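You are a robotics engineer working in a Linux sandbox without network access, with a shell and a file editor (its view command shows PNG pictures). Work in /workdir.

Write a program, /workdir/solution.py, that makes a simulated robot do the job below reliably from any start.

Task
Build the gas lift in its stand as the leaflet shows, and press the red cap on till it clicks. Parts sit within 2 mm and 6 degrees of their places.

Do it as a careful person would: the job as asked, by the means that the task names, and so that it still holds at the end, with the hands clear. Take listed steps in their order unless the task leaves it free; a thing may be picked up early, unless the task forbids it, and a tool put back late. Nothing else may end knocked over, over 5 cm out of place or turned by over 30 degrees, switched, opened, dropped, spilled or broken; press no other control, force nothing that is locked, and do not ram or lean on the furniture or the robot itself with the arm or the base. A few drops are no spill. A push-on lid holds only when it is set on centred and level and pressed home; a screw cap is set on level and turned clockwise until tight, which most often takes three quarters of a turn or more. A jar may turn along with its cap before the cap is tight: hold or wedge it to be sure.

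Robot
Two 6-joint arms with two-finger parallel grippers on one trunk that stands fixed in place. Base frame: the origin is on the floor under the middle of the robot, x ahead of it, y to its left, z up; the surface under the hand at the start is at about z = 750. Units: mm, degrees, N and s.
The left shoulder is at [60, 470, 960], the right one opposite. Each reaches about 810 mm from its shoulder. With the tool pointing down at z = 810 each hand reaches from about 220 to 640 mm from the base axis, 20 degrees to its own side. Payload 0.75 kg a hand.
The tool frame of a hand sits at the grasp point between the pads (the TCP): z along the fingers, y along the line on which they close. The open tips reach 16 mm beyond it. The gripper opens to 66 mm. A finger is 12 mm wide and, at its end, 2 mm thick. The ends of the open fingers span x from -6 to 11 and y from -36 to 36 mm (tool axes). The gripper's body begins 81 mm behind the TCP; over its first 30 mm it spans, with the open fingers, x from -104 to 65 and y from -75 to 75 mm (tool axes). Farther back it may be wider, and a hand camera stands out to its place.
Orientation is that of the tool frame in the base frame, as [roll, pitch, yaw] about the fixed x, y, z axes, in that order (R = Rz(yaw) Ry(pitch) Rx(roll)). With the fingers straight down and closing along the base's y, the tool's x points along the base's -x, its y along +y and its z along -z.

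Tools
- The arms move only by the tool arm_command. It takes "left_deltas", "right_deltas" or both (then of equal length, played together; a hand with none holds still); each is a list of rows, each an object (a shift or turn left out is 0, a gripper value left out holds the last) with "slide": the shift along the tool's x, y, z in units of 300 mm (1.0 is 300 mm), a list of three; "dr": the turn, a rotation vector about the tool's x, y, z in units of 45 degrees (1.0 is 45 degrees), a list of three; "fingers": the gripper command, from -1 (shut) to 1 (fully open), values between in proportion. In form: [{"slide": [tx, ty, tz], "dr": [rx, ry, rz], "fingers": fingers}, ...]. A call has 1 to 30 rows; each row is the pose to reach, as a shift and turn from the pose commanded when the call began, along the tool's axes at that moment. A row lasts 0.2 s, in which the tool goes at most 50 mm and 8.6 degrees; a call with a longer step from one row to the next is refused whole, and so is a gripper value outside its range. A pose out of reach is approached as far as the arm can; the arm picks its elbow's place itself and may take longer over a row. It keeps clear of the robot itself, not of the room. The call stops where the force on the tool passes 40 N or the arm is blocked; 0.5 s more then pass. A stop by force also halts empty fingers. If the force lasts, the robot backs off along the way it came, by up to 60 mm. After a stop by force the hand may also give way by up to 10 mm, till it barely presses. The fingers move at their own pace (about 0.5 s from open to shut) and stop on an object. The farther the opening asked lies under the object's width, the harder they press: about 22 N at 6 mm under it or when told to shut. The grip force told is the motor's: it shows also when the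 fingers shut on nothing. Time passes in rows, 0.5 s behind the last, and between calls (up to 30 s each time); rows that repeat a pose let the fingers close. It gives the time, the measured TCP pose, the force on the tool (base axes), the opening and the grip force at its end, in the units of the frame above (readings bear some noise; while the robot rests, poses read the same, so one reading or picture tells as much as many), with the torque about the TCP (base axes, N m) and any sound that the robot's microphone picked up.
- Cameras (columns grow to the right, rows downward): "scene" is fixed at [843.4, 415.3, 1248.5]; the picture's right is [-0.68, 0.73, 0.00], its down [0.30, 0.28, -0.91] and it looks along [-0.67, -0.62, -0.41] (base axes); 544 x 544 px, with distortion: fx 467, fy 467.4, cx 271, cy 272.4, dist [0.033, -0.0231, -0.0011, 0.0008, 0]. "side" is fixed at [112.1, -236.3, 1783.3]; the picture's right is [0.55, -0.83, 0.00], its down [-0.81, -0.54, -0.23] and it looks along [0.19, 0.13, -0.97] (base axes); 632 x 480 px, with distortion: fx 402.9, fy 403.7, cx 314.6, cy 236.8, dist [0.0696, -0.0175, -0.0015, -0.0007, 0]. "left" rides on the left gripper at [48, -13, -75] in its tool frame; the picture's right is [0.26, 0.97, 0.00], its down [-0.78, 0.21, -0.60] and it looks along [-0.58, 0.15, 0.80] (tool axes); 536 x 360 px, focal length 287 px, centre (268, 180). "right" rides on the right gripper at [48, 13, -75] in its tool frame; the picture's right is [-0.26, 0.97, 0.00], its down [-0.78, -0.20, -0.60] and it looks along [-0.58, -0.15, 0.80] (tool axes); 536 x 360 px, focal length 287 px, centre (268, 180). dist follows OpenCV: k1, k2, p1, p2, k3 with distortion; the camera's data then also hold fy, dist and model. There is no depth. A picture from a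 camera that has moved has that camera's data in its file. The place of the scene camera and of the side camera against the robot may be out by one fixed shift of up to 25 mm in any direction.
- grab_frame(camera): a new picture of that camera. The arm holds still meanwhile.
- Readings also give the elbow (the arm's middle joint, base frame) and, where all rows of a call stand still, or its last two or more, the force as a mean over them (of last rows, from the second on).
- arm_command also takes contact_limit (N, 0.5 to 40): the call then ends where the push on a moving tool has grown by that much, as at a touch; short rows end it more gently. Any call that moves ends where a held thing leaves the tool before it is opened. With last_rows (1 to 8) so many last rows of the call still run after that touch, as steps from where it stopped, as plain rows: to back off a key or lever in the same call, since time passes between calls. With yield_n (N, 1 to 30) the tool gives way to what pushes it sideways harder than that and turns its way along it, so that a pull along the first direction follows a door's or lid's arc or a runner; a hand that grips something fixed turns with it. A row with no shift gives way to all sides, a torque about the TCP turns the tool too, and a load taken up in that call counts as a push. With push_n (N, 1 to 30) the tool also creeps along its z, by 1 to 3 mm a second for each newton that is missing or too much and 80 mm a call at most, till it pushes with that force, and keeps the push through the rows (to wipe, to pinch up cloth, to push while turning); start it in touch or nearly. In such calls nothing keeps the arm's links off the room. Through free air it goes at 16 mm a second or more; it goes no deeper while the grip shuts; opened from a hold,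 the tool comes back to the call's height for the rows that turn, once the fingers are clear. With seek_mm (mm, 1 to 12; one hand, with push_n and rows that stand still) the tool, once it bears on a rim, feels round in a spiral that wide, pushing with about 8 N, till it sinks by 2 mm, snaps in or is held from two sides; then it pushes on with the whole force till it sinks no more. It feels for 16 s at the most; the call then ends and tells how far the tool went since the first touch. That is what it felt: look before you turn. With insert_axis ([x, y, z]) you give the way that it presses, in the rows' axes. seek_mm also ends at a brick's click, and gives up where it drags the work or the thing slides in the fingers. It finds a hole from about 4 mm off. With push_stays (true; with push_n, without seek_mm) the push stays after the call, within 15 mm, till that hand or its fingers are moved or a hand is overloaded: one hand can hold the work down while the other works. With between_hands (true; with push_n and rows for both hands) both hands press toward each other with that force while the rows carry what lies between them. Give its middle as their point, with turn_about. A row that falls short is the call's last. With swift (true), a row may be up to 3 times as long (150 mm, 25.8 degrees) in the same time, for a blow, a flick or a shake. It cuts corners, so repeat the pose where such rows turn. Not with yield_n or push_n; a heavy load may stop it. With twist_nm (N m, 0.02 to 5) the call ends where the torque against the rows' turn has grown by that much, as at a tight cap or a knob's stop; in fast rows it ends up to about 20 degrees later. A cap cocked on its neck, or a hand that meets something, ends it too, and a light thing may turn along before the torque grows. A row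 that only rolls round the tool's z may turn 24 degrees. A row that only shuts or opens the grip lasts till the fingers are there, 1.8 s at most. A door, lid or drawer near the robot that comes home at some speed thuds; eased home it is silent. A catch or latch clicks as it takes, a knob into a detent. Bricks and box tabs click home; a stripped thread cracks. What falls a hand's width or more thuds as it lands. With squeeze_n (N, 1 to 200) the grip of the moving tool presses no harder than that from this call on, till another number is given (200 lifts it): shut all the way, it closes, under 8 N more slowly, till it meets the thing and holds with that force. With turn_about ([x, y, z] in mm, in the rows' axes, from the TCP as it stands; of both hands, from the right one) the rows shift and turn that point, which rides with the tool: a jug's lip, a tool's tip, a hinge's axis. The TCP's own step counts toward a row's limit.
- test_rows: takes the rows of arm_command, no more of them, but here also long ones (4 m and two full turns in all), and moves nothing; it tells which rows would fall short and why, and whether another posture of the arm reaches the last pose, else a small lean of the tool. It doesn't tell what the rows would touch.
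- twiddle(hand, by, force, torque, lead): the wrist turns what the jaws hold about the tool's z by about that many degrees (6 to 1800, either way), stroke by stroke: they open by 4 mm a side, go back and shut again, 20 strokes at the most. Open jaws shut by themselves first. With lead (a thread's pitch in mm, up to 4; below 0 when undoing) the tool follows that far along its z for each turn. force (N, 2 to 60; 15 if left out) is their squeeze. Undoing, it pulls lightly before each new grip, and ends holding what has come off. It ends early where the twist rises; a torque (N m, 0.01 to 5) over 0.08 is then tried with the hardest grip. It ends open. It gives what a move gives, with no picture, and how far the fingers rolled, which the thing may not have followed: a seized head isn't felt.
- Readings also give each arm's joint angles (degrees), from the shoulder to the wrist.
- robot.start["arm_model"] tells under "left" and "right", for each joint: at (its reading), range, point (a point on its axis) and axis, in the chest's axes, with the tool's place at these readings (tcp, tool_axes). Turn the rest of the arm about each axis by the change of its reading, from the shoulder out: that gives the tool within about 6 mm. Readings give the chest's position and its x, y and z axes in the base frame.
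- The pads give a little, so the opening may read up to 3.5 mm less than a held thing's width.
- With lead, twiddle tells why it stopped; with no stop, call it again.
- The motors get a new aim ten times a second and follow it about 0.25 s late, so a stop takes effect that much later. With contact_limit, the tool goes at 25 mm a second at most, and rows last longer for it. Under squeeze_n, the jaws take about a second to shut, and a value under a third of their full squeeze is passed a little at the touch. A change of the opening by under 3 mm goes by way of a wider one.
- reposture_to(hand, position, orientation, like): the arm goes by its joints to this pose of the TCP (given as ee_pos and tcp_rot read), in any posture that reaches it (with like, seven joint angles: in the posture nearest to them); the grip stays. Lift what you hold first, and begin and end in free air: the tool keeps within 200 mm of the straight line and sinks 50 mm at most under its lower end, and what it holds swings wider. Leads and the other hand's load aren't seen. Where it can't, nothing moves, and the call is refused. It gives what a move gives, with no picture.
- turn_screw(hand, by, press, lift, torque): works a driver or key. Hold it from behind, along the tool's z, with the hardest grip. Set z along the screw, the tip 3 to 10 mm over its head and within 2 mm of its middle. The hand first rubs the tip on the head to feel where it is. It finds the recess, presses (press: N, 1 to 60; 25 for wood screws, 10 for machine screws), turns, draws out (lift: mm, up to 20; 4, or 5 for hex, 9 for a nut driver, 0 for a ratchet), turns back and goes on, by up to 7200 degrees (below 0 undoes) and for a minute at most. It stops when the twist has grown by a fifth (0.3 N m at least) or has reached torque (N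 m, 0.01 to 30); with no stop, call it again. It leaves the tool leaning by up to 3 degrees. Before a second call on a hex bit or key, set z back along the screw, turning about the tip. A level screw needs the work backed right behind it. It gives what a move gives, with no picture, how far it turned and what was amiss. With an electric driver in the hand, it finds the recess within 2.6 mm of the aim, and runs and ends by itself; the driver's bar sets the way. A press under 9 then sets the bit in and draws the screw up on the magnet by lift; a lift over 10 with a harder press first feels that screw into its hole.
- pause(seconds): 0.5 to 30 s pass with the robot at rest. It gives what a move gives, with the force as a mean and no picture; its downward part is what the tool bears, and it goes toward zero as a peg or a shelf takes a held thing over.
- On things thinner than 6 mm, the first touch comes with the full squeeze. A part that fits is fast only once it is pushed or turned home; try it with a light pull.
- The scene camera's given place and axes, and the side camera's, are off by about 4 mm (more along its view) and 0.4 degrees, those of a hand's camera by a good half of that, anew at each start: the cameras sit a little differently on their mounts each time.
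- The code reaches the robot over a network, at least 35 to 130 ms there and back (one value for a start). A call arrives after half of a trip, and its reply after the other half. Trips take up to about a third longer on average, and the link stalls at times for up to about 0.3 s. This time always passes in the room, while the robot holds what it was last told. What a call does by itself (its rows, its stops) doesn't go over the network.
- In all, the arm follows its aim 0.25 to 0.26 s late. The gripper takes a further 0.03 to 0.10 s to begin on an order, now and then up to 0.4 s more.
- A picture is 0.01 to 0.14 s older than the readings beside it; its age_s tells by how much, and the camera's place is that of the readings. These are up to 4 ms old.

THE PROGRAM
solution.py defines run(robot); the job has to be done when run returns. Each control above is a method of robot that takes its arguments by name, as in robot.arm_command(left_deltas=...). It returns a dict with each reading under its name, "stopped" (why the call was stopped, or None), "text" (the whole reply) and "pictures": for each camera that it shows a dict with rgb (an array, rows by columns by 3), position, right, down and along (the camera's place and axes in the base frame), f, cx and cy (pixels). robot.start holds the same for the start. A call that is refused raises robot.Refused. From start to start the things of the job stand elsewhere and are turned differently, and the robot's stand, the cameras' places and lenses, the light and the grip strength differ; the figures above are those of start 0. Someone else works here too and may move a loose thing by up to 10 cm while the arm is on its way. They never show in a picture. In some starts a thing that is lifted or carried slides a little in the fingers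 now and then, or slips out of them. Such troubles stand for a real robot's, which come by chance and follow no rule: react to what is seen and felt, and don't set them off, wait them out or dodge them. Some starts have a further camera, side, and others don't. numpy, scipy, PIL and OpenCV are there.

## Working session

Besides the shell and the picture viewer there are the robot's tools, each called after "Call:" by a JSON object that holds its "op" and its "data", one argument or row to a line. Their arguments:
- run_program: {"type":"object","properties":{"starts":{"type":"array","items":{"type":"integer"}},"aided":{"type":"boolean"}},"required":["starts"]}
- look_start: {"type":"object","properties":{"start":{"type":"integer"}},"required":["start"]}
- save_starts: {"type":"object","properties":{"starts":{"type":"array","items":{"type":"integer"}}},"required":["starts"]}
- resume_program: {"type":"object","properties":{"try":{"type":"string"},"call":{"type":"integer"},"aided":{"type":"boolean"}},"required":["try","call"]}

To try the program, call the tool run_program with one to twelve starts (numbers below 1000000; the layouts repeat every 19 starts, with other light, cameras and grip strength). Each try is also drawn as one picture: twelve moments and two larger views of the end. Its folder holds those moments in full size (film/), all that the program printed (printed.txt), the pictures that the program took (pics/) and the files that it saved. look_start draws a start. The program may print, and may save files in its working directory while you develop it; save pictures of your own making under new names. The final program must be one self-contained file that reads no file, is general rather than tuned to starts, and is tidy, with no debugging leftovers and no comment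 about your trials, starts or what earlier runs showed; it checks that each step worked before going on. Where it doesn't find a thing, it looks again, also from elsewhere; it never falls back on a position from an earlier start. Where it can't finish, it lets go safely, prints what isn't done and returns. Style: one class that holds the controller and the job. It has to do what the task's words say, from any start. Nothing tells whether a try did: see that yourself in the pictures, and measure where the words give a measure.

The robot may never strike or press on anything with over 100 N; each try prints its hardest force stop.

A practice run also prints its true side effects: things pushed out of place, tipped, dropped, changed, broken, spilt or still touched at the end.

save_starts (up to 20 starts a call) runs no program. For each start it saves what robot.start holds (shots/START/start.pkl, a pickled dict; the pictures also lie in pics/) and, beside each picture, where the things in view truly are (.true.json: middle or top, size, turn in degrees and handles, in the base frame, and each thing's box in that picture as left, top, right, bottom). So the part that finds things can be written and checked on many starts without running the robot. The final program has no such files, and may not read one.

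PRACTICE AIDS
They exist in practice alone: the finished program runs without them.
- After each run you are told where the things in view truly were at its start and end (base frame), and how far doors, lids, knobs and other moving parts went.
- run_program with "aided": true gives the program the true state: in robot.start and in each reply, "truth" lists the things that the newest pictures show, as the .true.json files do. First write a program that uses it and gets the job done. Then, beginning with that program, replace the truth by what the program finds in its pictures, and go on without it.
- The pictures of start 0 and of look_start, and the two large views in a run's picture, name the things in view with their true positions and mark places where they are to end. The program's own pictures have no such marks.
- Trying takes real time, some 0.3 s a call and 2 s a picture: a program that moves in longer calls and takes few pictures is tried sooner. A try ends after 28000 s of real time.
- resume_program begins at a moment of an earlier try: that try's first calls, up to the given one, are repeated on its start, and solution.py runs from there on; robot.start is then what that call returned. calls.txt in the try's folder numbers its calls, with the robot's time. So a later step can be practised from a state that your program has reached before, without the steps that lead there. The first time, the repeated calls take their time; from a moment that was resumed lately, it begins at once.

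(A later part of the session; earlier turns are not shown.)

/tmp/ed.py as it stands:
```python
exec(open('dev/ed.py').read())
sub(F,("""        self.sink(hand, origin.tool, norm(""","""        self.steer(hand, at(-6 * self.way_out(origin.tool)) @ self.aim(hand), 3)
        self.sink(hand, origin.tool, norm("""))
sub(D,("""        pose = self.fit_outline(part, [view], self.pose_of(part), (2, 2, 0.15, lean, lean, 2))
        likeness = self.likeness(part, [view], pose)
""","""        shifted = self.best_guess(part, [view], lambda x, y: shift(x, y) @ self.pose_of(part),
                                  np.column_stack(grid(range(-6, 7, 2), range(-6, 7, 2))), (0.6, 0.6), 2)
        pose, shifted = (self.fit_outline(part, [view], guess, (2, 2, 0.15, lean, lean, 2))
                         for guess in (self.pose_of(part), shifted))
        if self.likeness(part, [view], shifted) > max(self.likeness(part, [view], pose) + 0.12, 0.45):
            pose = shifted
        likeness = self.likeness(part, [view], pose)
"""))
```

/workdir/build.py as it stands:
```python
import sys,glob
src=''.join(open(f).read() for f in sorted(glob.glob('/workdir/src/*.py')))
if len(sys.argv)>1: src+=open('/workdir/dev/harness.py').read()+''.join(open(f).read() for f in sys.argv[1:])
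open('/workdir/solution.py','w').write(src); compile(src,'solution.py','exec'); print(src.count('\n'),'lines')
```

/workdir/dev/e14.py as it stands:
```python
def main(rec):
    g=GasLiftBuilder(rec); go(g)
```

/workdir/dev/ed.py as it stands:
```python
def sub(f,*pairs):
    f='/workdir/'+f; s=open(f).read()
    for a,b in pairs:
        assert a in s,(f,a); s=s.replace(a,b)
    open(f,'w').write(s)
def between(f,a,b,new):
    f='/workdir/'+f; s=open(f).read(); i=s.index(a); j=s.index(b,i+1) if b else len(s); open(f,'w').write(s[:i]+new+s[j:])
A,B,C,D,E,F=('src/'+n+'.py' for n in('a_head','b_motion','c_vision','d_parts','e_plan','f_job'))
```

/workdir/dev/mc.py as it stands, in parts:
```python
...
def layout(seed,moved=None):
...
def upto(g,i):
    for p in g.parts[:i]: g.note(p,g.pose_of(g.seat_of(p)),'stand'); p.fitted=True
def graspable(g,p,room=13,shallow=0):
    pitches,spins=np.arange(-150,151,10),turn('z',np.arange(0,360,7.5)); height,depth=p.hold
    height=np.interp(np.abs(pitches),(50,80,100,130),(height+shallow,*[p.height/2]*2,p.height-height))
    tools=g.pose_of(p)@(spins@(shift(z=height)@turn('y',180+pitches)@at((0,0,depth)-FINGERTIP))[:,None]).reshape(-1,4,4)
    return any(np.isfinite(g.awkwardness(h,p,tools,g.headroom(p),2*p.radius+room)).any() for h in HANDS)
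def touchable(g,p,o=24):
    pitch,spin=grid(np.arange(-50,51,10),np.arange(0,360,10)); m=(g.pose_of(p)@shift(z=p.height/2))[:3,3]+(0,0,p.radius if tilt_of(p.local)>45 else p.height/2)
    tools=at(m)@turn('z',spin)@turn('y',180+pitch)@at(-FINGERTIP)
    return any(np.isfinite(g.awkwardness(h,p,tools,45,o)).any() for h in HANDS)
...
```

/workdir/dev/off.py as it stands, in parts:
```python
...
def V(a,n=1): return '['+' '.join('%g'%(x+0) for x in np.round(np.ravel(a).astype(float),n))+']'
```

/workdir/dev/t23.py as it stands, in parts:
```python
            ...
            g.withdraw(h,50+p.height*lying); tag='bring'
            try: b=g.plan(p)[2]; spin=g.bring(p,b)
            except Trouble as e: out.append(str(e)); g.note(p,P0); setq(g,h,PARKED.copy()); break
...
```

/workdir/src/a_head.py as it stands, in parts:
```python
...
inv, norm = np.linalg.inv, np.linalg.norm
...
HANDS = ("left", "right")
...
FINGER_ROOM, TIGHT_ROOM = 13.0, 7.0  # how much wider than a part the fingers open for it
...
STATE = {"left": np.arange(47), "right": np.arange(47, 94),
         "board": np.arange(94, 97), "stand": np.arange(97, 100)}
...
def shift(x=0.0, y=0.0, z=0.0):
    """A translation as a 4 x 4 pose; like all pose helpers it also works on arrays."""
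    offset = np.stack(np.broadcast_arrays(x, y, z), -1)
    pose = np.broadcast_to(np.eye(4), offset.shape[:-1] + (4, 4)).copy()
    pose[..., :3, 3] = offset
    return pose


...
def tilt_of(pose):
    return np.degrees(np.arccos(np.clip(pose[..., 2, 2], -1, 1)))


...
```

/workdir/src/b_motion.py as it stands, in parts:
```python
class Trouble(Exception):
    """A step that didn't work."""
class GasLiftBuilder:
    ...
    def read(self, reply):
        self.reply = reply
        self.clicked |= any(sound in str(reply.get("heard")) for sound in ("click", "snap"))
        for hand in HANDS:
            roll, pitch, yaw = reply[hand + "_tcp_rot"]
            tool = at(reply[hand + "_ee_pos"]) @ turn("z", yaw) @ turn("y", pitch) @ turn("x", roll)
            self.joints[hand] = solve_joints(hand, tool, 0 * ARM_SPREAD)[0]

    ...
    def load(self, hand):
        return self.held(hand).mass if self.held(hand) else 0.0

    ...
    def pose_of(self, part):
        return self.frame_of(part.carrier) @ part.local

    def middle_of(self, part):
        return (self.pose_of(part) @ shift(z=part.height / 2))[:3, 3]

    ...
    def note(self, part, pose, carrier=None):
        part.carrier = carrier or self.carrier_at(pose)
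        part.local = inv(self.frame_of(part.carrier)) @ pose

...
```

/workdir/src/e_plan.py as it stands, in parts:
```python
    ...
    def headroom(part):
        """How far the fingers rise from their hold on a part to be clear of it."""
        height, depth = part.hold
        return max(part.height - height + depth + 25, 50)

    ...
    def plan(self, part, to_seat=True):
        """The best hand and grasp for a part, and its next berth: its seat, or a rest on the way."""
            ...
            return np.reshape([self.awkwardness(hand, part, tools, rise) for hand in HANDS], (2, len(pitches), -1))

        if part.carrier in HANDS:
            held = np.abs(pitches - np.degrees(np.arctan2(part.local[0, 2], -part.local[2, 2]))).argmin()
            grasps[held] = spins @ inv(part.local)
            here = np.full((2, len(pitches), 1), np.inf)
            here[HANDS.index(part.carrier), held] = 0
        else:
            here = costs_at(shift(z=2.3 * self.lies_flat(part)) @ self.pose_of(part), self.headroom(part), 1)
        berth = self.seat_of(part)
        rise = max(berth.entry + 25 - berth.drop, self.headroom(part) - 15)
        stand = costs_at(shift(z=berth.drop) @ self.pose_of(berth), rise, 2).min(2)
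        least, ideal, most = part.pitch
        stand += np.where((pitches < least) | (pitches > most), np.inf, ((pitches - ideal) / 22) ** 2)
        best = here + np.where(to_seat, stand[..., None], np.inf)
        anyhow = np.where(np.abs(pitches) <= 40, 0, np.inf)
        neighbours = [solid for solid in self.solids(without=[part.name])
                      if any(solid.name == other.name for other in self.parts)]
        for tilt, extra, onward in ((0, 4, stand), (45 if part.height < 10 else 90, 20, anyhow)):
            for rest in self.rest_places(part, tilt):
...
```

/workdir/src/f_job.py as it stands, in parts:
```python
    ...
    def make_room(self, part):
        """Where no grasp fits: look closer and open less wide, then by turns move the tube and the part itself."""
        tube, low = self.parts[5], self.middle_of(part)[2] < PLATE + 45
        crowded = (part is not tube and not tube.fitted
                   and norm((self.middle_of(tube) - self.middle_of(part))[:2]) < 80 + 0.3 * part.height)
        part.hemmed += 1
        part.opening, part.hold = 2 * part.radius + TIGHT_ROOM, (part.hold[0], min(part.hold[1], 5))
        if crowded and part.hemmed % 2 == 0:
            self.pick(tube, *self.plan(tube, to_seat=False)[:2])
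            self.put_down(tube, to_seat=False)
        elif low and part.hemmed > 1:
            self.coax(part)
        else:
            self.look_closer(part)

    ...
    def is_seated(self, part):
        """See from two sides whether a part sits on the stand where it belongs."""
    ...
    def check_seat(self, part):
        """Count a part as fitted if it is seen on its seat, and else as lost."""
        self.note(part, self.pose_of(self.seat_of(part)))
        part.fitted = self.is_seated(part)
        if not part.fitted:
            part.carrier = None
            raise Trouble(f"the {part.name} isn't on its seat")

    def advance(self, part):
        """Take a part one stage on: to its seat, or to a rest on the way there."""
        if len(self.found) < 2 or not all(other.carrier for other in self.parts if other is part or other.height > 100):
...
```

```bash
cd /workdir; export OMP_NUM_THREADS=1 OPENBLAS_NUM_THREADS=1; cat > dev/t24.py <<'E'
__name__='x'
exec(open('/workdir/dev/mc.py').read())
for a in sys.argv[1:]:
    seed,i=map(int,a.split(':')); g=layout(seed,(None,1,5,6)[seed%4]); upto(g,i); p=g.parts[i]; tube=g.parts[5]
    s='%d %s tilt %.0f at %s board %s stand %s chair %.0f tube %s/%.0f cap %s:'%(seed,p.kind,tilt_of(p.local),V(g.middle_of(p),0),V(g.state[STATE['board']],0),V(g.state[STATE['stand']][:2],0),g.chair[0,3],V(g.middle_of(tube)[:2],0),tilt_of(tube.local),V(g.middle_of(g.parts[6])[:2],0))
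    for n in range(6):
        try: h,G,b=g.plan(p)
        except Trouble:
            s+=' FAIL touch %s'%touchable(g,p); p.opening,p.hold=2*p.radius+TIGHT_ROOM,(p.hold[0],min(p.hold[1],5))
            if i<5:
                crowded=norm((g.middle_of(tube)-g.middle_of(p))[:2])<80+0.3*p.height
                tube.local=shift(0,5000)
                try: g.plan(p); s+=' OK without tube, crowded %s'%crowded
                except Trouble: s+=' not tube; graspable %s'%graspable(g,p,7)
            break
        Gi=inv(G); s+=' %s%.0f->%s'%(h[0],np.degrees(np.arctan2(Gi[0,2],-Gi[2,2])),'seat' if b.final else V(g.pose_of(b)[:3,3],0)+'/%.0f'%tilt_of(b.local))
        if b.final: break
        g.note(p,g.pose_of(b))
    print(s)
E
python dev/t24.py 145:2 145:4 152:1 165:1 181:1 12:6 30:1 54:1
```

```text
145 washer tilt 0 at [349 -151 771] board [399 -178 9] stand [348 166] chair 524 tube [274 -147]/0 cap [458 68]: r40->seat
145 washer tilt 0 at [370 -279 771] board [399 -178 9] stand [348 166] chair 524 tube [274 -147]/0 cap [458 68]: r40->seat
152 buffer tilt 0 at [408 -5 758] board [330 -180 -11] stand [316 118] chair 439 tube [373 21]/0 cap [212 -346]: FAIL touch False OK without tube, crowded True
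165 buffer tilt 0 at [482 174 758] board [374 -107 7] stand [408 234] chair 507 tube [421 90]/0 cap [394 -261]: FAIL touch False OK without tube, crowded False
181 buffer tilt 0 at [460 99 758] board [433 -105 -1] stand [427 240] chair 546 tube [432 131]/0 cap [329 -252]: FAIL touch True OK without tube, crowded True
12 cap tilt 90 at [270 -80 761] board [366 -136 -1] stand [397 124] chair 498 tube [397 124]/0 cap [270 -80]: FAIL touch True
30 buffer tilt 0 at [228 102 758] board [333 -141 -10] stand [326 189] chair 432 tube [260 72]/0 cap [402 85]: FAIL touch True OK without tube, crowded True
54 buffer tilt 0 at [410 117 758] board [330 -121 -10] stand [321 115] chair 430 tube [273 -303]/0 cap [212 -123]: FAIL touch False not tube; graspable False
```

```bash
cd /workdir; export OMP_NUM_THREADS=1 OPENBLAS_NUM_THREADS=1; sed -i 's/^            try: b=g.plan(p)\[2\]; spin=g.bring(p,b)/            try: b0=b; b=g.plan(p)[2]; spin=g.bring(p,b); os.environ.get("VB") and print(p.name,h,round(np.degrees(np.arctan2(p.local[0,2],-p.local[2,2]))),V(g.pose_of(b0)[:3,3],0),V(g.pose_of(b)[:3,3],0))/' dev/t23.py; VB=1 python dev/t23.py 145 146 '        hand, *grasp = np.unravel=>        print("  best",round(best.min(),2),"direct",round((here+stand[...,None]).min(),2),"stand",V(stand.min(1))); hand, *grasp = np.unravel' | head -40
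```

```text
  best 4.79 direct 4.79 stand [0 5.5]
  best 2.5 direct 2.5 stand [0 5.5]
gas cylinder left -30 [348 166 766] [348 166 766]
  best 1.7 direct 1.7 stand [1.6 7.1]
  best 1.7 direct 1.7 stand [1.6 7.1]
rubber buffer left 0 [348 166 876] [348 166 876]
  best 6.83 direct 6.83 stand [0.6 5.6]
  best 12.3 direct inf stand [0.6 5.9]
lower washer right 40 [348 166 916] [349 -151 770]
  best 6.83 direct 6.83 stand [0.6 5.6]
  best 12.3 direct inf stand [0.6 5.9]
lower washer right 40 [348 166 916] [349 -151 770]
  best 6.83 direct 6.83 stand [0.6 5.6]
  best 12.3 direct inf stand [0.6 5.9]
lower washer right 40 [348 166 916] [349 -151 770]
  best 6.83 direct 6.83 stand [0.6 5.6]
  best 12.3 direct inf stand [0.6 5.9]
lower washer right 40 [348 166 916] [349 -151 770]
  best 6.83 direct 6.83 stand [0.6 5.6]
  best 12.3 direct inf stand [0.6 5.9]
lower washer right 40 [348 166 916] [349 -151 770]
  best 6.83 direct 6.83 stand [0.6 5.6]
  best 12.3 direct inf stand [0.6 5.9]
lower washer right 40 [348 166 916] [349 -151 770]
  best 7.56 direct 7.56 stand [1.4 6.5]
  best 6.54 direct 6.54 stand [1.4 6.5]
ball cage right 40 [348 166 918] [348 166 918]
  best 7.42 direct 7.42 stand [1.3 6.4]
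  best 6.42 direct 6.42 stand [1.3 6.4]
upper washer right 40 [348 166 923] [348 166 923]
  best 2.73 direct 2.73 stand [0.2 inf]
  best 2.12 direct 2.12 stand [0.2 inf]
outer tube left -30 [348 166 804] [348 166 804]
  best 1.43 direct 1.43 stand [1.1 inf]
  best 1.09 direct 1.09 stand [1.1 inf]
red cap left 0 [348 166 930] [348 166 930]
145 ['loop washer'] 11s
```

```bash
cd /workdir; export OMP_NUM_THREADS=1 OPENBLAS_NUM_THREADS=1; cat > /tmp/e.py <<'E'
exec(open('dev/ed.py').read())
sub(E,('''self.headroom(part), 1)
''','''self.headroom(part), 1)
            whim = (grasps[..., :3, :3] * self.random.normal(size=(3, 3))).sum((2, 3))
            here += np.clip(part.attempts - 3, 0, 3) / 2 * (whim - whim.min())  # don't insist on a grasp that fails
'''),
("self.pose_of(berth), rise, 2).min(2)","self.pose_of(berth), rise, 1 if part.carrier in HANDS else 2).min(2)"))
sub(F,("< 80 + 0.3 * part.height)","< 60 + 20 * part.hemmed + 0.3 * part.height)"))
E
python /tmp/e.py; awk 'length>120' src/*.py; python dev/t23.py 145 146; rm my/t23_*; for a in "70 130" "200 270"; do timeout 540 python dev/t23.py $a '                return stops=>                self.neck=neck; return stops' '            return [start, goal]=>            self.neck=0; return [start, goal]' > "my/t23_${a// /_}.txt" 2>&1 & done; wait; cat my/t23_*.txt | wc -l; cat my/t23_*.txt | grep -v '\[\]' | cut -c1-170
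```

```text
                   and norm((self.middle_of(tube) - self.middle_of(part))[:2]) < 60 + 20 * part.hemmed + 0.3 * part.height)
145 [] 4s
117
208 ['noplan buffer'] 10s
79 ['neck50 bring cap'] 7s
92 ['neck50 bring buffer'] 2s
```

```bash
cd /workdir; cat > /tmp/e.py <<'E'
exec(open('dev/ed.py').read())
between(F,"        crowded = (part is not tube","        part.opening, part.hold",'''        part.hemmed += 1
        apart = norm((self.middle_of(tube) - self.middle_of(part))[:2]) - 0.3 * part.height
        crowded = part is not tube and not tube.fitted and apart < 50 + 20 * part.hemmed
''')
sub(F,('''        part.fitted = self.is_seated(part)
        if not part.fitted:
            part.carrier = None
            raise Trouble(f"the {part.name} isn't on its seat")
''','''        try:
            part.fitted = self.is_seated(part)
            if not part.fitted:
                raise Trouble(f"the {part.name} isn't on its seat")
        finally:
            part.carrier = "stand" if part.fitted else None
'''))
E
python /tmp/e.py; awk 'length>120' src/*.py; grep -n "def make_room" -A17 src/f_job.py; python build.py dev/spy.py dev/e14.py
```

```text
75:    def make_room(self, part):
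76-        """Where no grasp fits: look closer and open less wide, then by turns move the tube and the part itself."""
77-        tube, low = self.parts[5], self.middle_of(part)[2] < PLATE + 45
78-        part.hemmed += 1
79-        apart = norm((self.middle_of(tube) - self.middle_of(part))[:2]) - 0.3 * part.height
80-        crowded = part is not tube and not tube.fitted and apart < 50 + 20 * part.hemmed
81-        part.opening, part.hold = 2 * part.radius + TIGHT_ROOM, (part.hold[0], min(part.hold[1], 5))
82-        if crowded and part.hemmed % 2 == 0:
83-            self.pick(tube, *self.plan(tube, to_seat=False)[:2])
84-            self.put_down(tube, to_seat=False)
85-        elif low and part.hemmed > 1:
86-            self.coax(part)
87-        else:
88-            self.look_closer(part)
89-
90-    def pick(self, part, hand, grasp):
91-        """Close the fingers on a part, guided by close views, and take it up."""
92-        way = self.way_out(self.pose_of(part) @ grasp)
1782 lines
```

Call:
{"op": "run_program", "data": {
  "starts": [6010,4110,4114,4117,4118,4119,4123,4115],
  "aided": true
}}

```text
start 6010: the program ran to its end; ended at 825 s after 443 calls; force stops 0; side effects: none; picture: runs/040_start6010/film.png
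truly, at the start (base frame, mm): gas lift stand middle [317.0, 139.0, 771.0], turned -15.0 degrees; gas cylinder middle [379.0, -14.0, 851.0], turned -87.0 degrees; rubber buffer middle [433.0, 113.0, 758.0], turned -76.0 degrees; bearing washer middle [297.0, -73.0, 771.0], turned -87.0 degrees; ball cage middle [301.0, -138.0, 772.0], turned -87.0 degrees; bearing washer middle [304.0, -203.0, 771.0], turned -87.0 degrees; outer tube middle [418.0, -313.0, 813.0], turned -58.0 degrees; retaining cap middle [254.0, -221.0, 759.0], turned 141.0 degrees; screw middle [536.0, 274.0, 821.0], turned -90.0 degrees; gas lift leaflet middle [670.0, 40.0, 963.0], turned -90.0 degrees; gas lift parts board middle [344.0, -106.0, 766.0], turned -87.0 degrees; chair seat middle [728.0, 82.0, 790.0], turned -90.0 degrees; cross-head screwdriver middle [566.0, 450.0, 764.0], turned -95.0 degrees; screw middle [695.0, 427.0, 769.0], turned 132.0 degrees
truly, at the end (base frame, mm): gas lift stand middle [317.0, 139.0, 771.0], turned -15.0 degrees; gas cylinder middle [316.0, 139.0, 855.0], turned -91.0 degrees; rubber buffer middle [317.0, 139.0, 884.0], turned -48.0 degrees; bearing washer middle [316.0, 140.0, 917.0], turned -151.0 degrees; ball cage middle [316.0, 139.0, 921.0], turned -134.0 degrees; bearing washer middle [316.0, 139.0, 924.0], turned 90.0 degrees; outer tube middle [316.0, 139.0, 867.0], turned -49.0 degrees; retaining cap middle [316.0, 139.0, 940.0], turned 160.0 degrees; gas lift column middle [746.0, -384.0, 1078.0], slid to 100.0 (shut 0.0, open 100.0); screw middle [536.0, 274.0, 821.0], turned -90.0 degrees; cross-head screwdriver middle [566.0, 450.0, 764.0], turned -95.0 degrees; tension knob middle [664.0, -389.0, 846.0], turned to 720.0 degrees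 (shut 0.0, open 2160.0)
truly, parts that move: gas lift column slides from 0 (shut) to 100 (open) mm: 100 at the start, 100 to 100 on the way, 100 at the end; tension knob turns from 0 (shut) to 2160 (open) degrees: 720 at the start, 720 to 720 on the way, 720 at the end; rocking housing turns from 0 (shut) to 12 (open) degrees: -0 at the start, -0 to -0 on the way, -0 at the end; height lever turns from 0 (shut) to 10 (open) degrees: -0 at the start, -0 to -0 on the way, -0 at the end
Trouble: the gas cylinder slid through the fingers.
The gas lift is built and its cap has clicked.

start 4110: the program ran to its end; ended at 776 s after 427 calls; force stops 0; side effects: none; picture: runs/040_start4110/film.png
truly, at the start (base frame, mm): gas lift stand middle [317.0, 139.0, 771.0], turned -15.0 degrees; gas cylinder middle [379.0, -14.0, 851.0], turned -87.0 degrees; rubber buffer middle [433.0, 113.0, 758.0], turned -76.0 degrees; bearing washer middle [297.0, -73.0, 771.0], turned -87.0 degrees; ball cage middle [301.0, -138.0, 772.0], turned -87.0 degrees; bearing washer middle [304.0, -203.0, 771.0], turned -87.0 degrees; outer tube middle [418.0, -313.0, 813.0], turned -58.0 degrees; retaining cap middle [254.0, -221.0, 759.0], turned 141.0 degrees; gas lift parts board middle [344.0, -106.0, 766.0], turned -87.0 degrees; screw middle [536.0, 274.0, 821.0], turned -90.0 degrees; flat screwdriver middle [718.0, -192.0, 764.0], turned 6.0 degrees; gas lift leaflet middle [670.0, 40.0, 963.0], turned -90.0 degrees; tension knob middle [664.0, -389.0, 846.0], turned to 720.0 degrees (shut 0.0, open 2160.0); gas lift column middle [746.0, -384.0, 1078.0], slid to 100.0 (shut 0.0, open 100.0); screw middle [663.0, 267.0, 821.0], turned -90.0 degrees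; rocking housing middle [719.0, -385.0, 809.0], turned to -0.0 degrees (shut 0.0, open 12.0)
truly, at the end (base frame, mm): gas lift stand middle [317.0, 139.0, 771.0], turned -15.0 degrees; gas cylinder middle [316.0, 139.0, 855.0], turned -86.0 degrees; rubber buffer middle [316.0, 139.0, 884.0], turned -47.0 degrees; bearing washer middle [316.0, 140.0, 917.0], turned -141.0 degrees; ball cage middle [316.0, 139.0, 921.0], turned -139.0 degrees; bearing washer middle [316.0, 139.0, 924.0], turned 93.0 degrees; outer tube middle [316.0, 139.0, 867.0], turned -49.0 degrees; retaining cap middle [316.0, 139.0, 940.0], turned 179.0 degrees; gas lift column middle [746.0, -384.0, 1078.0], slid to 100.0 (shut 0.0, open 100.0); screw middle [536.0, 274.0, 821.0], turned -90.0 degrees; cross-head screwdriver middle [566.0, 450.0, 764.0], turned -95.0 degrees; tension knob middle [664.0, -389.0, 846.0], turned to 720.0 degrees (shut 0.0, open 2160.0)
truly, parts that move: tension knob turns from 0 (shut) to 2160 (open) degrees: 720 at the start, 720 to 720 on the way, 720 at the end; gas lift column slides from 0 (shut) to 100 (open) mm: 100 at the start, 100 to 100 on the way, 100 at the end; rocking housing turns from 0 (shut) to 12 (open) degrees: -0 at the start, -0 to -0 on the way, -0 at the end; height lever turns from 0 (shut) to 10 (open) degrees: -0 at the start, -0 to -0 on the way, -0 at the end
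The gas lift is built and its cap has clicked.

start 4114: the program ran to its end; ended at 781 s after 414 calls; force stops 0; side effects: none; picture: runs/040_start4114/film.png
truly, at the start (base frame, mm): gas lift stand middle [289.0, 82.0, 771.0], turned 9.0 degrees; gas cylinder middle [340.0, -150.0, 851.0], turned -90.0 degrees; rubber buffer middle [245.0, -399.0, 758.0], turned -20.0 degrees; bearing washer middle [255.0, -205.0, 771.0], turned -90.0 degrees; ball cage middle [255.0, -270.0, 772.0], turned -90.0 degrees; bearing washer middle [255.0, -335.0, 771.0], turned -90.0 degrees; outer tube middle [291.0, -55.0, 813.0], turned 72.0 degrees; retaining cap middle [207.0, -240.0, 759.0], turned -140.0 degrees; gas lift parts board middle [300.0, -240.0, 766.0], turned -90.0 degrees; screw middle [486.0, 174.0, 821.0], turned -90.0 degrees; gas lift leaflet middle [620.0, -60.0, 963.0], turned -90.0 degrees; tension knob middle [614.0, -489.0, 846.0], turned to 720.0 degrees (shut 0.0, open 2160.0); flat screwdriver middle [668.0, -292.0, 764.0], turned 6.0 degrees; screw middle [613.0, 167.0, 821.0], turned -90.0 degrees; chair seat middle [678.0, -18.0, 790.0], turned -90.0 degrees; gas lift column middle [696.0, -484.0, 1078.0], slid to 100.0 (shut 0.0, open 100.0)
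truly, at the end (base frame, mm): gas lift stand middle [289.0, 82.0, 771.0], turned 9.0 degrees; gas cylinder middle [289.0, 82.0, 855.0], turned -61.0 degrees; rubber buffer middle [289.0, 81.0, 884.0], turned -114.0 degrees; bearing washer middle [289.0, 82.0, 917.0], turned 145.0 degrees; ball cage middle [289.0, 82.0, 921.0], turned 164.0 degrees; bearing washer middle [289.0, 82.0, 924.0], turned 150.0 degrees; outer tube middle [289.0, 82.0, 867.0], turned 80.0 degrees; retaining cap middle [289.0, 82.0, 940.0], turned 119.0 degrees; gas lift column middle [696.0, -484.0, 1078.0], slid to 100.0 (shut 0.0, open 100.0); tension knob middle [614.0, -489.0, 846.0], turned to 720.0 degrees (shut 0.0, open 2160.0); cross-head screwdriver middle [516.0, 350.0, 764.0], turned -95.0 degrees
truly, parts that move: tension knob turns from 0 (shut) to 2160 (open) degrees: 720 at the start, 720 to 720 on the way, 720 at the end; gas lift column slides from 0 (shut) to 100 (open) mm: 100 at the start, 100 to 100 on the way, 100 at the end; rocking housing turns from 0 (shut) to 12 (open) degrees: -0 at the start, -0 to -0 on the way, -0 at the end
Trouble: the rubber buffer isn't where it was.
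The gas lift is built and its cap has clicked.

start 4117: the program ran to its end; ended at 685 s after 379 calls; force stops 0; side effects: none; picture: runs/040_start4117/film.png
truly, at the start (base frame, mm): gas lift stand middle [363.0, -4.0, 771.0], turned 174.0 degrees; gas cylinder middle [376.0, -137.0, 851.0], turned -89.0 degrees; rubber buffer middle [251.0, -17.0, 758.0], turned 134.0 degrees; bearing washer middle [292.0, -193.0, 771.0], turned -89.0 degrees; ball cage middle [293.0, -258.0, 772.0], turned -89.0 degrees; bearing washer middle [294.0, -323.0, 771.0], turned -89.0 degrees; outer tube middle [393.0, -192.0, 825.0], turned 178.0 degrees; retaining cap middle [408.0, -259.0, 771.0], turned -7.0 degrees; screw middle [536.0, 174.0, 821.0], turned -90.0 degrees; gas lift parts board middle [337.0, -228.0, 766.0], turned -89.0 degrees; gas lift leaflet middle [670.0, -60.0, 963.0], turned -90.0 degrees; screw middle [663.0, 167.0, 821.0], turned -90.0 degrees; chair seat middle [728.0, -18.0, 790.0], turned -90.0 degrees
truly, at the end (base frame, mm): gas lift stand middle [363.0, -4.0, 771.0], turned 174.0 degrees; gas cylinder middle [364.0, -4.0, 855.0], turned -100.0 degrees; rubber buffer middle [364.0, -4.0, 884.0], turned 22.0 degrees; bearing washer middle [363.0, -5.0, 917.0], turned -33.0 degrees; ball cage middle [363.0, -5.0, 921.0], turned -33.0 degrees; bearing washer middle [363.0, -5.0, 924.0], turned 177.0 degrees; outer tube middle [364.0, -4.0, 867.0], turned 167.0 degrees; retaining cap middle [364.0, -4.0, 940.0], turned 71.0 degrees; gas lift column middle [746.0, -484.0, 1078.0], slid to 100.0 (shut 0.0, open 100.0); tension knob middle [664.0, -489.0, 846.0], turned to 720.0 degrees (shut 0.0, open 2160.0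); cross-head screwdriver middle [566.0, 350.0, 764.0], turned -95.0 degrees
truly, parts that move: gas lift column slides from 0 (shut) to 100 (open) mm: 100 at the start, 100 to 100 on the way, 100 at the end; tension knob turns from 0 (shut) to 2160 (open) degrees: 720 at the start, 720 to 720 on the way, 720 at the end; rocking housing turns from 0 (shut) to 12 (open) degrees: -0 at the start, -0 to -0 on the way, -0 at the end
The gas lift is built and its cap has clicked.

start 4118: the program ran to its end; ended at 774 s after 429 calls; force stops 0; side effects: none; picture: runs/040_start4118/film.png
truly, at the start (base frame, mm): gas lift stand middle [313.0, 231.0, 771.0], turned 92.0 degrees; gas cylinder middle [387.0, 3.0, 851.0], turned -89.0 degrees; rubber buffer middle [282.0, 36.0, 770.0], turned 128.0 degrees; bearing washer middle [303.0, -53.0, 771.0], turned -89.0 degrees; ball cage middle [303.0, -118.0, 772.0], turned -89.0 degrees; bearing washer middle [304.0, -183.0, 771.0], turned -89.0 degrees; outer tube middle [413.0, -263.0, 813.0], turned -23.0 degrees; retaining cap middle [391.0, -131.0, 771.0], turned 97.0 degrees; gas lift parts board middle [348.0, -88.0, 766.0], turned -89.0 degrees; gas lift leaflet middle [670.0, 90.0, 963.0], turned -90.0 degrees; flat screwdriver middle [718.0, -142.0, 764.0], turned 6.0 degrees; tension knob middle [664.0, -339.0, 846.0], turned to 720.0 degrees (shut 0.0, open 2160.0); screw middle [536.0, 324.0, 821.0], turned -90.0 degrees
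truly, at the end (base frame, mm): gas lift stand middle [313.0, 231.0, 771.0], turned 92.0 degrees; gas cylinder middle [313.0, 231.0, 855.0], turned -77.0 degrees; rubber buffer middle [313.0, 230.0, 884.0], turned 146.0 degrees; bearing washer middle [313.0, 231.0, 917.0], turned -128.0 degrees; ball cage middle [313.0, 231.0, 921.0], turned -154.0 degrees; bearing washer middle [313.0, 231.0, 924.0], turned 8.0 degrees; outer tube middle [312.0, 230.0, 867.0], turned 46.0 degrees; retaining cap middle [313.0, 231.0, 940.0], turned 127.0 degrees; cross-head screwdriver middle [566.0, 500.0, 764.0], turned -95.0 degrees
truly, parts that move: tension knob turns from 0 (shut) to 2160 (open) degrees: 720 at the start, 720 to 720 on the way, 720 at the end; gas lift column slides from 0 (shut) to 100 (open) mm: 100 at the start, 100 to 100 on the way, 100 at the end; rocking housing turns from 0 (shut) to 12 (open) degrees: -0 at the start, -0 to -0 on the way, -0 at the end; height lever turns from 0 (shut) to 10 (open) degrees: -0 at the start, -0 to -0 on the way, -0 at the end
The gas lift is built and its cap has clicked.

start 4119: the program ran to its end; ended at 852 s after 470 calls; force stops 0; side effects: none; picture: runs/040_start4119/film.png
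truly, at the start (base frame, mm): gas lift stand middle [369.0, 228.0, 771.0], turned 3.0 degrees; gas cylinder middle [365.0, 12.0, 851.0], turned -85.0 degrees; rubber buffer middle [332.0, 112.0, 758.0], turned 141.0 degrees; bearing washer middle [286.0, -51.0, 771.0], turned -85.0 degrees; ball cage middle [292.0, -116.0, 772.0], turned -85.0 degrees; bearing washer middle [298.0, -180.0, 771.0], turned -85.0 degrees; outer tube middle [356.0, -112.0, 825.0], turned -107.0 degrees; retaining cap middle [365.0, -277.0, 759.0], turned -110.0 degrees; gas lift parts board middle [334.0, -82.0, 766.0], turned -85.0 degrees; gas lift leaflet middle [670.0, 90.0, 963.0], turned -90.0 degrees; screw middle [536.0, 324.0, 821.0], turned -90.0 degrees; flat screwdriver middle [718.0, -142.0, 764.0], turned 6.0 degrees; tension knob middle [664.0, -339.0, 846.0], turned to 720.0 degrees (shut 0.0, open 2160.0)
truly, at the end (base frame, mm): gas lift stand middle [369.0, 228.0, 771.0], turned 3.0 degrees; gas cylinder middle [369.0, 227.0, 855.0], turned -68.0 degrees; rubber buffer middle [368.0, 227.0, 884.0], turned 146.0 degrees; bearing washer middle [368.0, 227.0, 917.0], turned -6.0 degrees; ball cage middle [368.0, 227.0, 921.0], turned 24.0 degrees; bearing washer middle [369.0, 227.0, 924.0], turned -44.0 degrees; outer tube middle [369.0, 227.0, 867.0], turned -68.0 degrees; retaining cap middle [369.0, 227.0, 940.0], turned -56.0 degrees; screw middle [536.0, 324.0, 821.0], turned -90.0 degrees; gas lift column middle [746.0, -334.0, 1078.0], slid to 100.0 (shut 0.0, open 100.0); cross-head screwdriver middle [566.0, 500.0, 764.0], turned -95.0 degrees; tension knob middle [664.0, -339.0, 846.0], turned to 720.0 degrees (shut 0.0, open 2160.0)
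truly, parts that move: tension knob turns from 0 (shut) to 2160 (open) degrees: 720 at the start, 720 to 720 on the way, 720 at the end; gas lift column slides from 0 (shut) to 100 (open) mm: 100 at the start, 100 to 100 on the way, 100 at the end; rocking housing turns from 0 (shut) to 12 (open) degrees: -0 at the start, -0 to -0 on the way, -0 at the end; height lever turns from 0 (shut) to 10 (open) degrees: -0 at the start, -0 to -0 on the way, -0 at the end
The gas lift is built and its cap has clicked.

start 4123: the program ran to its end; ended at 1047 s after 534 calls; force stops 0; side effects: none; picture: runs/040_start4123/film.png
truly, at the start (base frame, mm): gas lift stand middle [323.0, 171.0, 771.0], turned -89.0 degrees; gas cylinder middle [335.0, -50.0, 851.0], turned -93.0 degrees; rubber buffer middle [286.0, -232.0, 770.0], turned -16.0 degrees; bearing washer middle [248.0, -101.0, 771.0], turned -93.0 degrees; ball cage middle [244.0, -165.0, 772.0], turned -93.0 degrees; bearing washer middle [241.0, -230.0, 771.0], turned -93.0 degrees; outer tube middle [205.0, -372.0, 775.0], turned -3.0 degrees; retaining cap middle [277.0, 21.0, 761.0], turned 5.0 degrees; tension knob middle [614.0, -389.0, 846.0], turned to 720.0 degrees (shut 0.0, open 2160.0); rocking housing middle [669.0, -385.0, 809.0], turned to -0.0 degrees (shut 0.0, open 12.0); gas lift column middle [696.0, -384.0, 1078.0], slid to 100.0 (shut 0.0, open 100.0); gas lift leaflet middle [620.0, 40.0, 963.0], turned -90.0 degrees; height lever middle [689.0, -592.0, 800.0], turned to -0.0 degrees (shut 0.0, open 10.0); tilt mechanism middle [680.0, -385.0, 773.0], turned -86.0 degrees; gas lift parts board middle [291.0, -138.0, 766.0], turned -93.0 degrees; flat screwdriver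 middle [668.0, -192.0, 764.0], turned 6.0 degrees
truly, at the end (base frame, mm): gas lift stand middle [323.0, 171.0, 771.0], turned -89.0 degrees; gas cylinder middle [323.0, 171.0, 855.0], turned -55.0 degrees; rubber buffer middle [322.0, 170.0, 884.0], turned -54.0 degrees; bearing washer middle [323.0, 171.0, 917.0], turned -146.0 degrees; ball cage middle [323.0, 171.0, 921.0], turned -146.0 degrees; bearing washer middle [323.0, 171.0, 924.0], turned -138.0 degrees; outer tube middle [322.0, 170.0, 867.0], turned -50.0 degrees; retaining cap middle [323.0, 171.0, 940.0], turned 111.0 degrees; gas lift column middle [696.0, -384.0, 1078.0], slid to 100.0 (shut 0.0, open 100.0); tension knob middle [614.0, -389.0, 846.0], turned to 720.0 degrees (shut 0.0, open 2160.0); cross-head screwdriver middle [516.0, 450.0, 764.0], turned -95.0 degrees
truly, parts that move: tension knob turns from 0 (shut) to 2160 (open) degrees: 720 at the start, 720 to 720 on the way, 720 at the end; rocking housing turns from 0 (shut) to 12 (open) degrees: -0 at the start, -0 to -0 on the way, -0 at the end; gas lift column slides from 0 (shut) to 100 (open) mm: 100 at the start, 100 to 100 on the way, 100 at the end; height lever turns from 0 (shut) to 10 (open) degrees: -0 at the start, -0 to -0 on the way, -0 at the end
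Trouble: neither hand can deal with the outer tube.
The gas lift is built and its cap has clicked.

start 4115: the program ran to its end; ended at 901 s after 456 calls; force stops 0; side effects: none; picture: runs/040_start4115/film.png
truly, at the start (base frame, mm): gas lift stand middle [425.0, 225.0, 771.0], turned -82.0 degrees; gas cylinder middle [425.0, -13.0, 851.0], turned -90.0 degrees; rubber buffer middle [373.0, -3.0, 770.0], turned 18.0 degrees; bearing washer middle [340.0, -68.0, 771.0], turned -90.0 degrees; ball cage middle [340.0, -133.0, 772.0], turned -90.0 degrees; bearing washer middle [340.0, -198.0, 771.0], turned -90.0 degrees; outer tube middle [514.0, -303.0, 775.0], turned 34.0 degrees; retaining cap middle [336.0, 72.0, 759.0], turned 54.0 degrees; gas lift parts board middle [385.0, -103.0, 766.0], turned -90.0 degrees; screw middle [586.0, 324.0, 821.0], turned -90.0 degrees; gas lift leaflet middle [720.0, 90.0, 963.0], turned -90.0 degrees
truly, at the end (base frame, mm): gas lift stand middle [425.0, 225.0, 771.0], turned -82.0 degrees; gas cylinder middle [424.0, 225.0, 855.0], turned -42.0 degrees; rubber buffer middle [423.0, 225.0, 884.0], turned 37.0 degrees; bearing washer middle [424.0, 226.0, 917.0], turned 13.0 degrees; ball cage middle [424.0, 226.0, 921.0], turned 9.0 degrees; bearing washer middle [424.0, 225.0, 924.0], turned 23.0 degrees; outer tube middle [424.0, 225.0, 867.0], turned 130.0 degrees; retaining cap middle [424.0, 225.0, 940.0], turned 70.0 degrees; screw middle [586.0, 324.0, 821.0], turned -90.0 degrees
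truly, parts that move: tension knob turns from 0 (shut) to 2160 (open) degrees: 720 at the start, 720 to 720 on the way, 720 at the end; gas lift column slides from 0 (shut) to 100 (open) mm: 100 at the start, 100 to 100 on the way, 100 at the end; rocking housing turns from 0 (shut) to 12 (open) degrees: -0 at the start, -0 to -0 on the way, -0 at the end; height lever turns from 0 (shut) to 10 (open) degrees: -0 at the start, -0 to -0 on the way, -0 at the end
The gas lift is built and its cap has clicked.
```

```bash
cd /workdir; cat > dev/t25.py <<'E'
import pickle,glob,collections,numpy as np,os
R=collections.defaultdict(list); one=None
for run in sorted(glob.glob('runs/03[2-7]*')+glob.glob('runs/04*')):
    if not os.path.exists(run+'/log.pkl') or 'END []' not in open(run+'/out.txt').read(): continue
    L=pickle.load(open(run+'/log.pkl','rb')); T=[r.get('truth') for n,kw,r in L if n=='grab_frame'][-1]
    T=T['things'] if isinstance(T,dict) else T
    st=[t for t in T if t['name']=='gas lift stand']
    if not st: continue
    one=T
    for t in T:
        d=np.array(t['centre'])-st[0]['centre']
        if np.hypot(*d[:2])<10 and t is not st[0]: R[t['name']].append((np.hypot(*d[:2]),d[2],t['tilt']))
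print([t for t in one if t['name'] in('outer tube',)])
for k,v in R.items():
    v=np.array(v); print(k,len(v),dict(collections.Counter(v[:,0].round(1).tolist())),'rms',np.sqrt((v[:,0]**2).mean()).round(2),set(v[:,1].tolist()),dict(collections.Counter(v[:,2].tolist())))
E
python dev/t25.py
```

```text
[{'name': 'outer tube', 'centre': [316.0, 139.0, 867.0], 'size': [50.0, 50.0, 126.0], 'yaw': -49.0, 'tilt': 0, 'foot_top_z': [804.0, 930.0]}]
gas cylinder 48 {0.0: 20, 1.0: 27, 1.4: 1} rms 0.78 {84.0} {0.0: 48}
rubber buffer 48 {1.0: 29, 1.4: 8, 2.2: 1, 0.0: 8, 2.0: 2} rms 1.1 {113.0} {0.0: 48}
bearing washer 96 {0.0: 39, 1.4: 13, 1.0: 44} rms 0.85 {153.0, 146.0} {0.0: 96}
ball cage 48 {0.0: 22, 1.4: 7, 1.0: 19} rms 0.83 {150.0} {0.0: 48}
outer tube 48 {1.0: 30, 2.2: 2, 2.0: 2, 1.4: 8, 0.0: 6} rms 1.15 {96.0} {0.0: 48}
retaining cap 48 {0.0: 20, 1.0: 27, 1.4: 1} rms 0.78 {169.0} {0.0: 48}
```

```bash
cd /workdir; python build.py; cp solution.py my/final_v2.py; grep -nE "truth|open\(|pickle|start [0-9]|trial|TODO|debug" solution.py
```

```text
1686 lines
```

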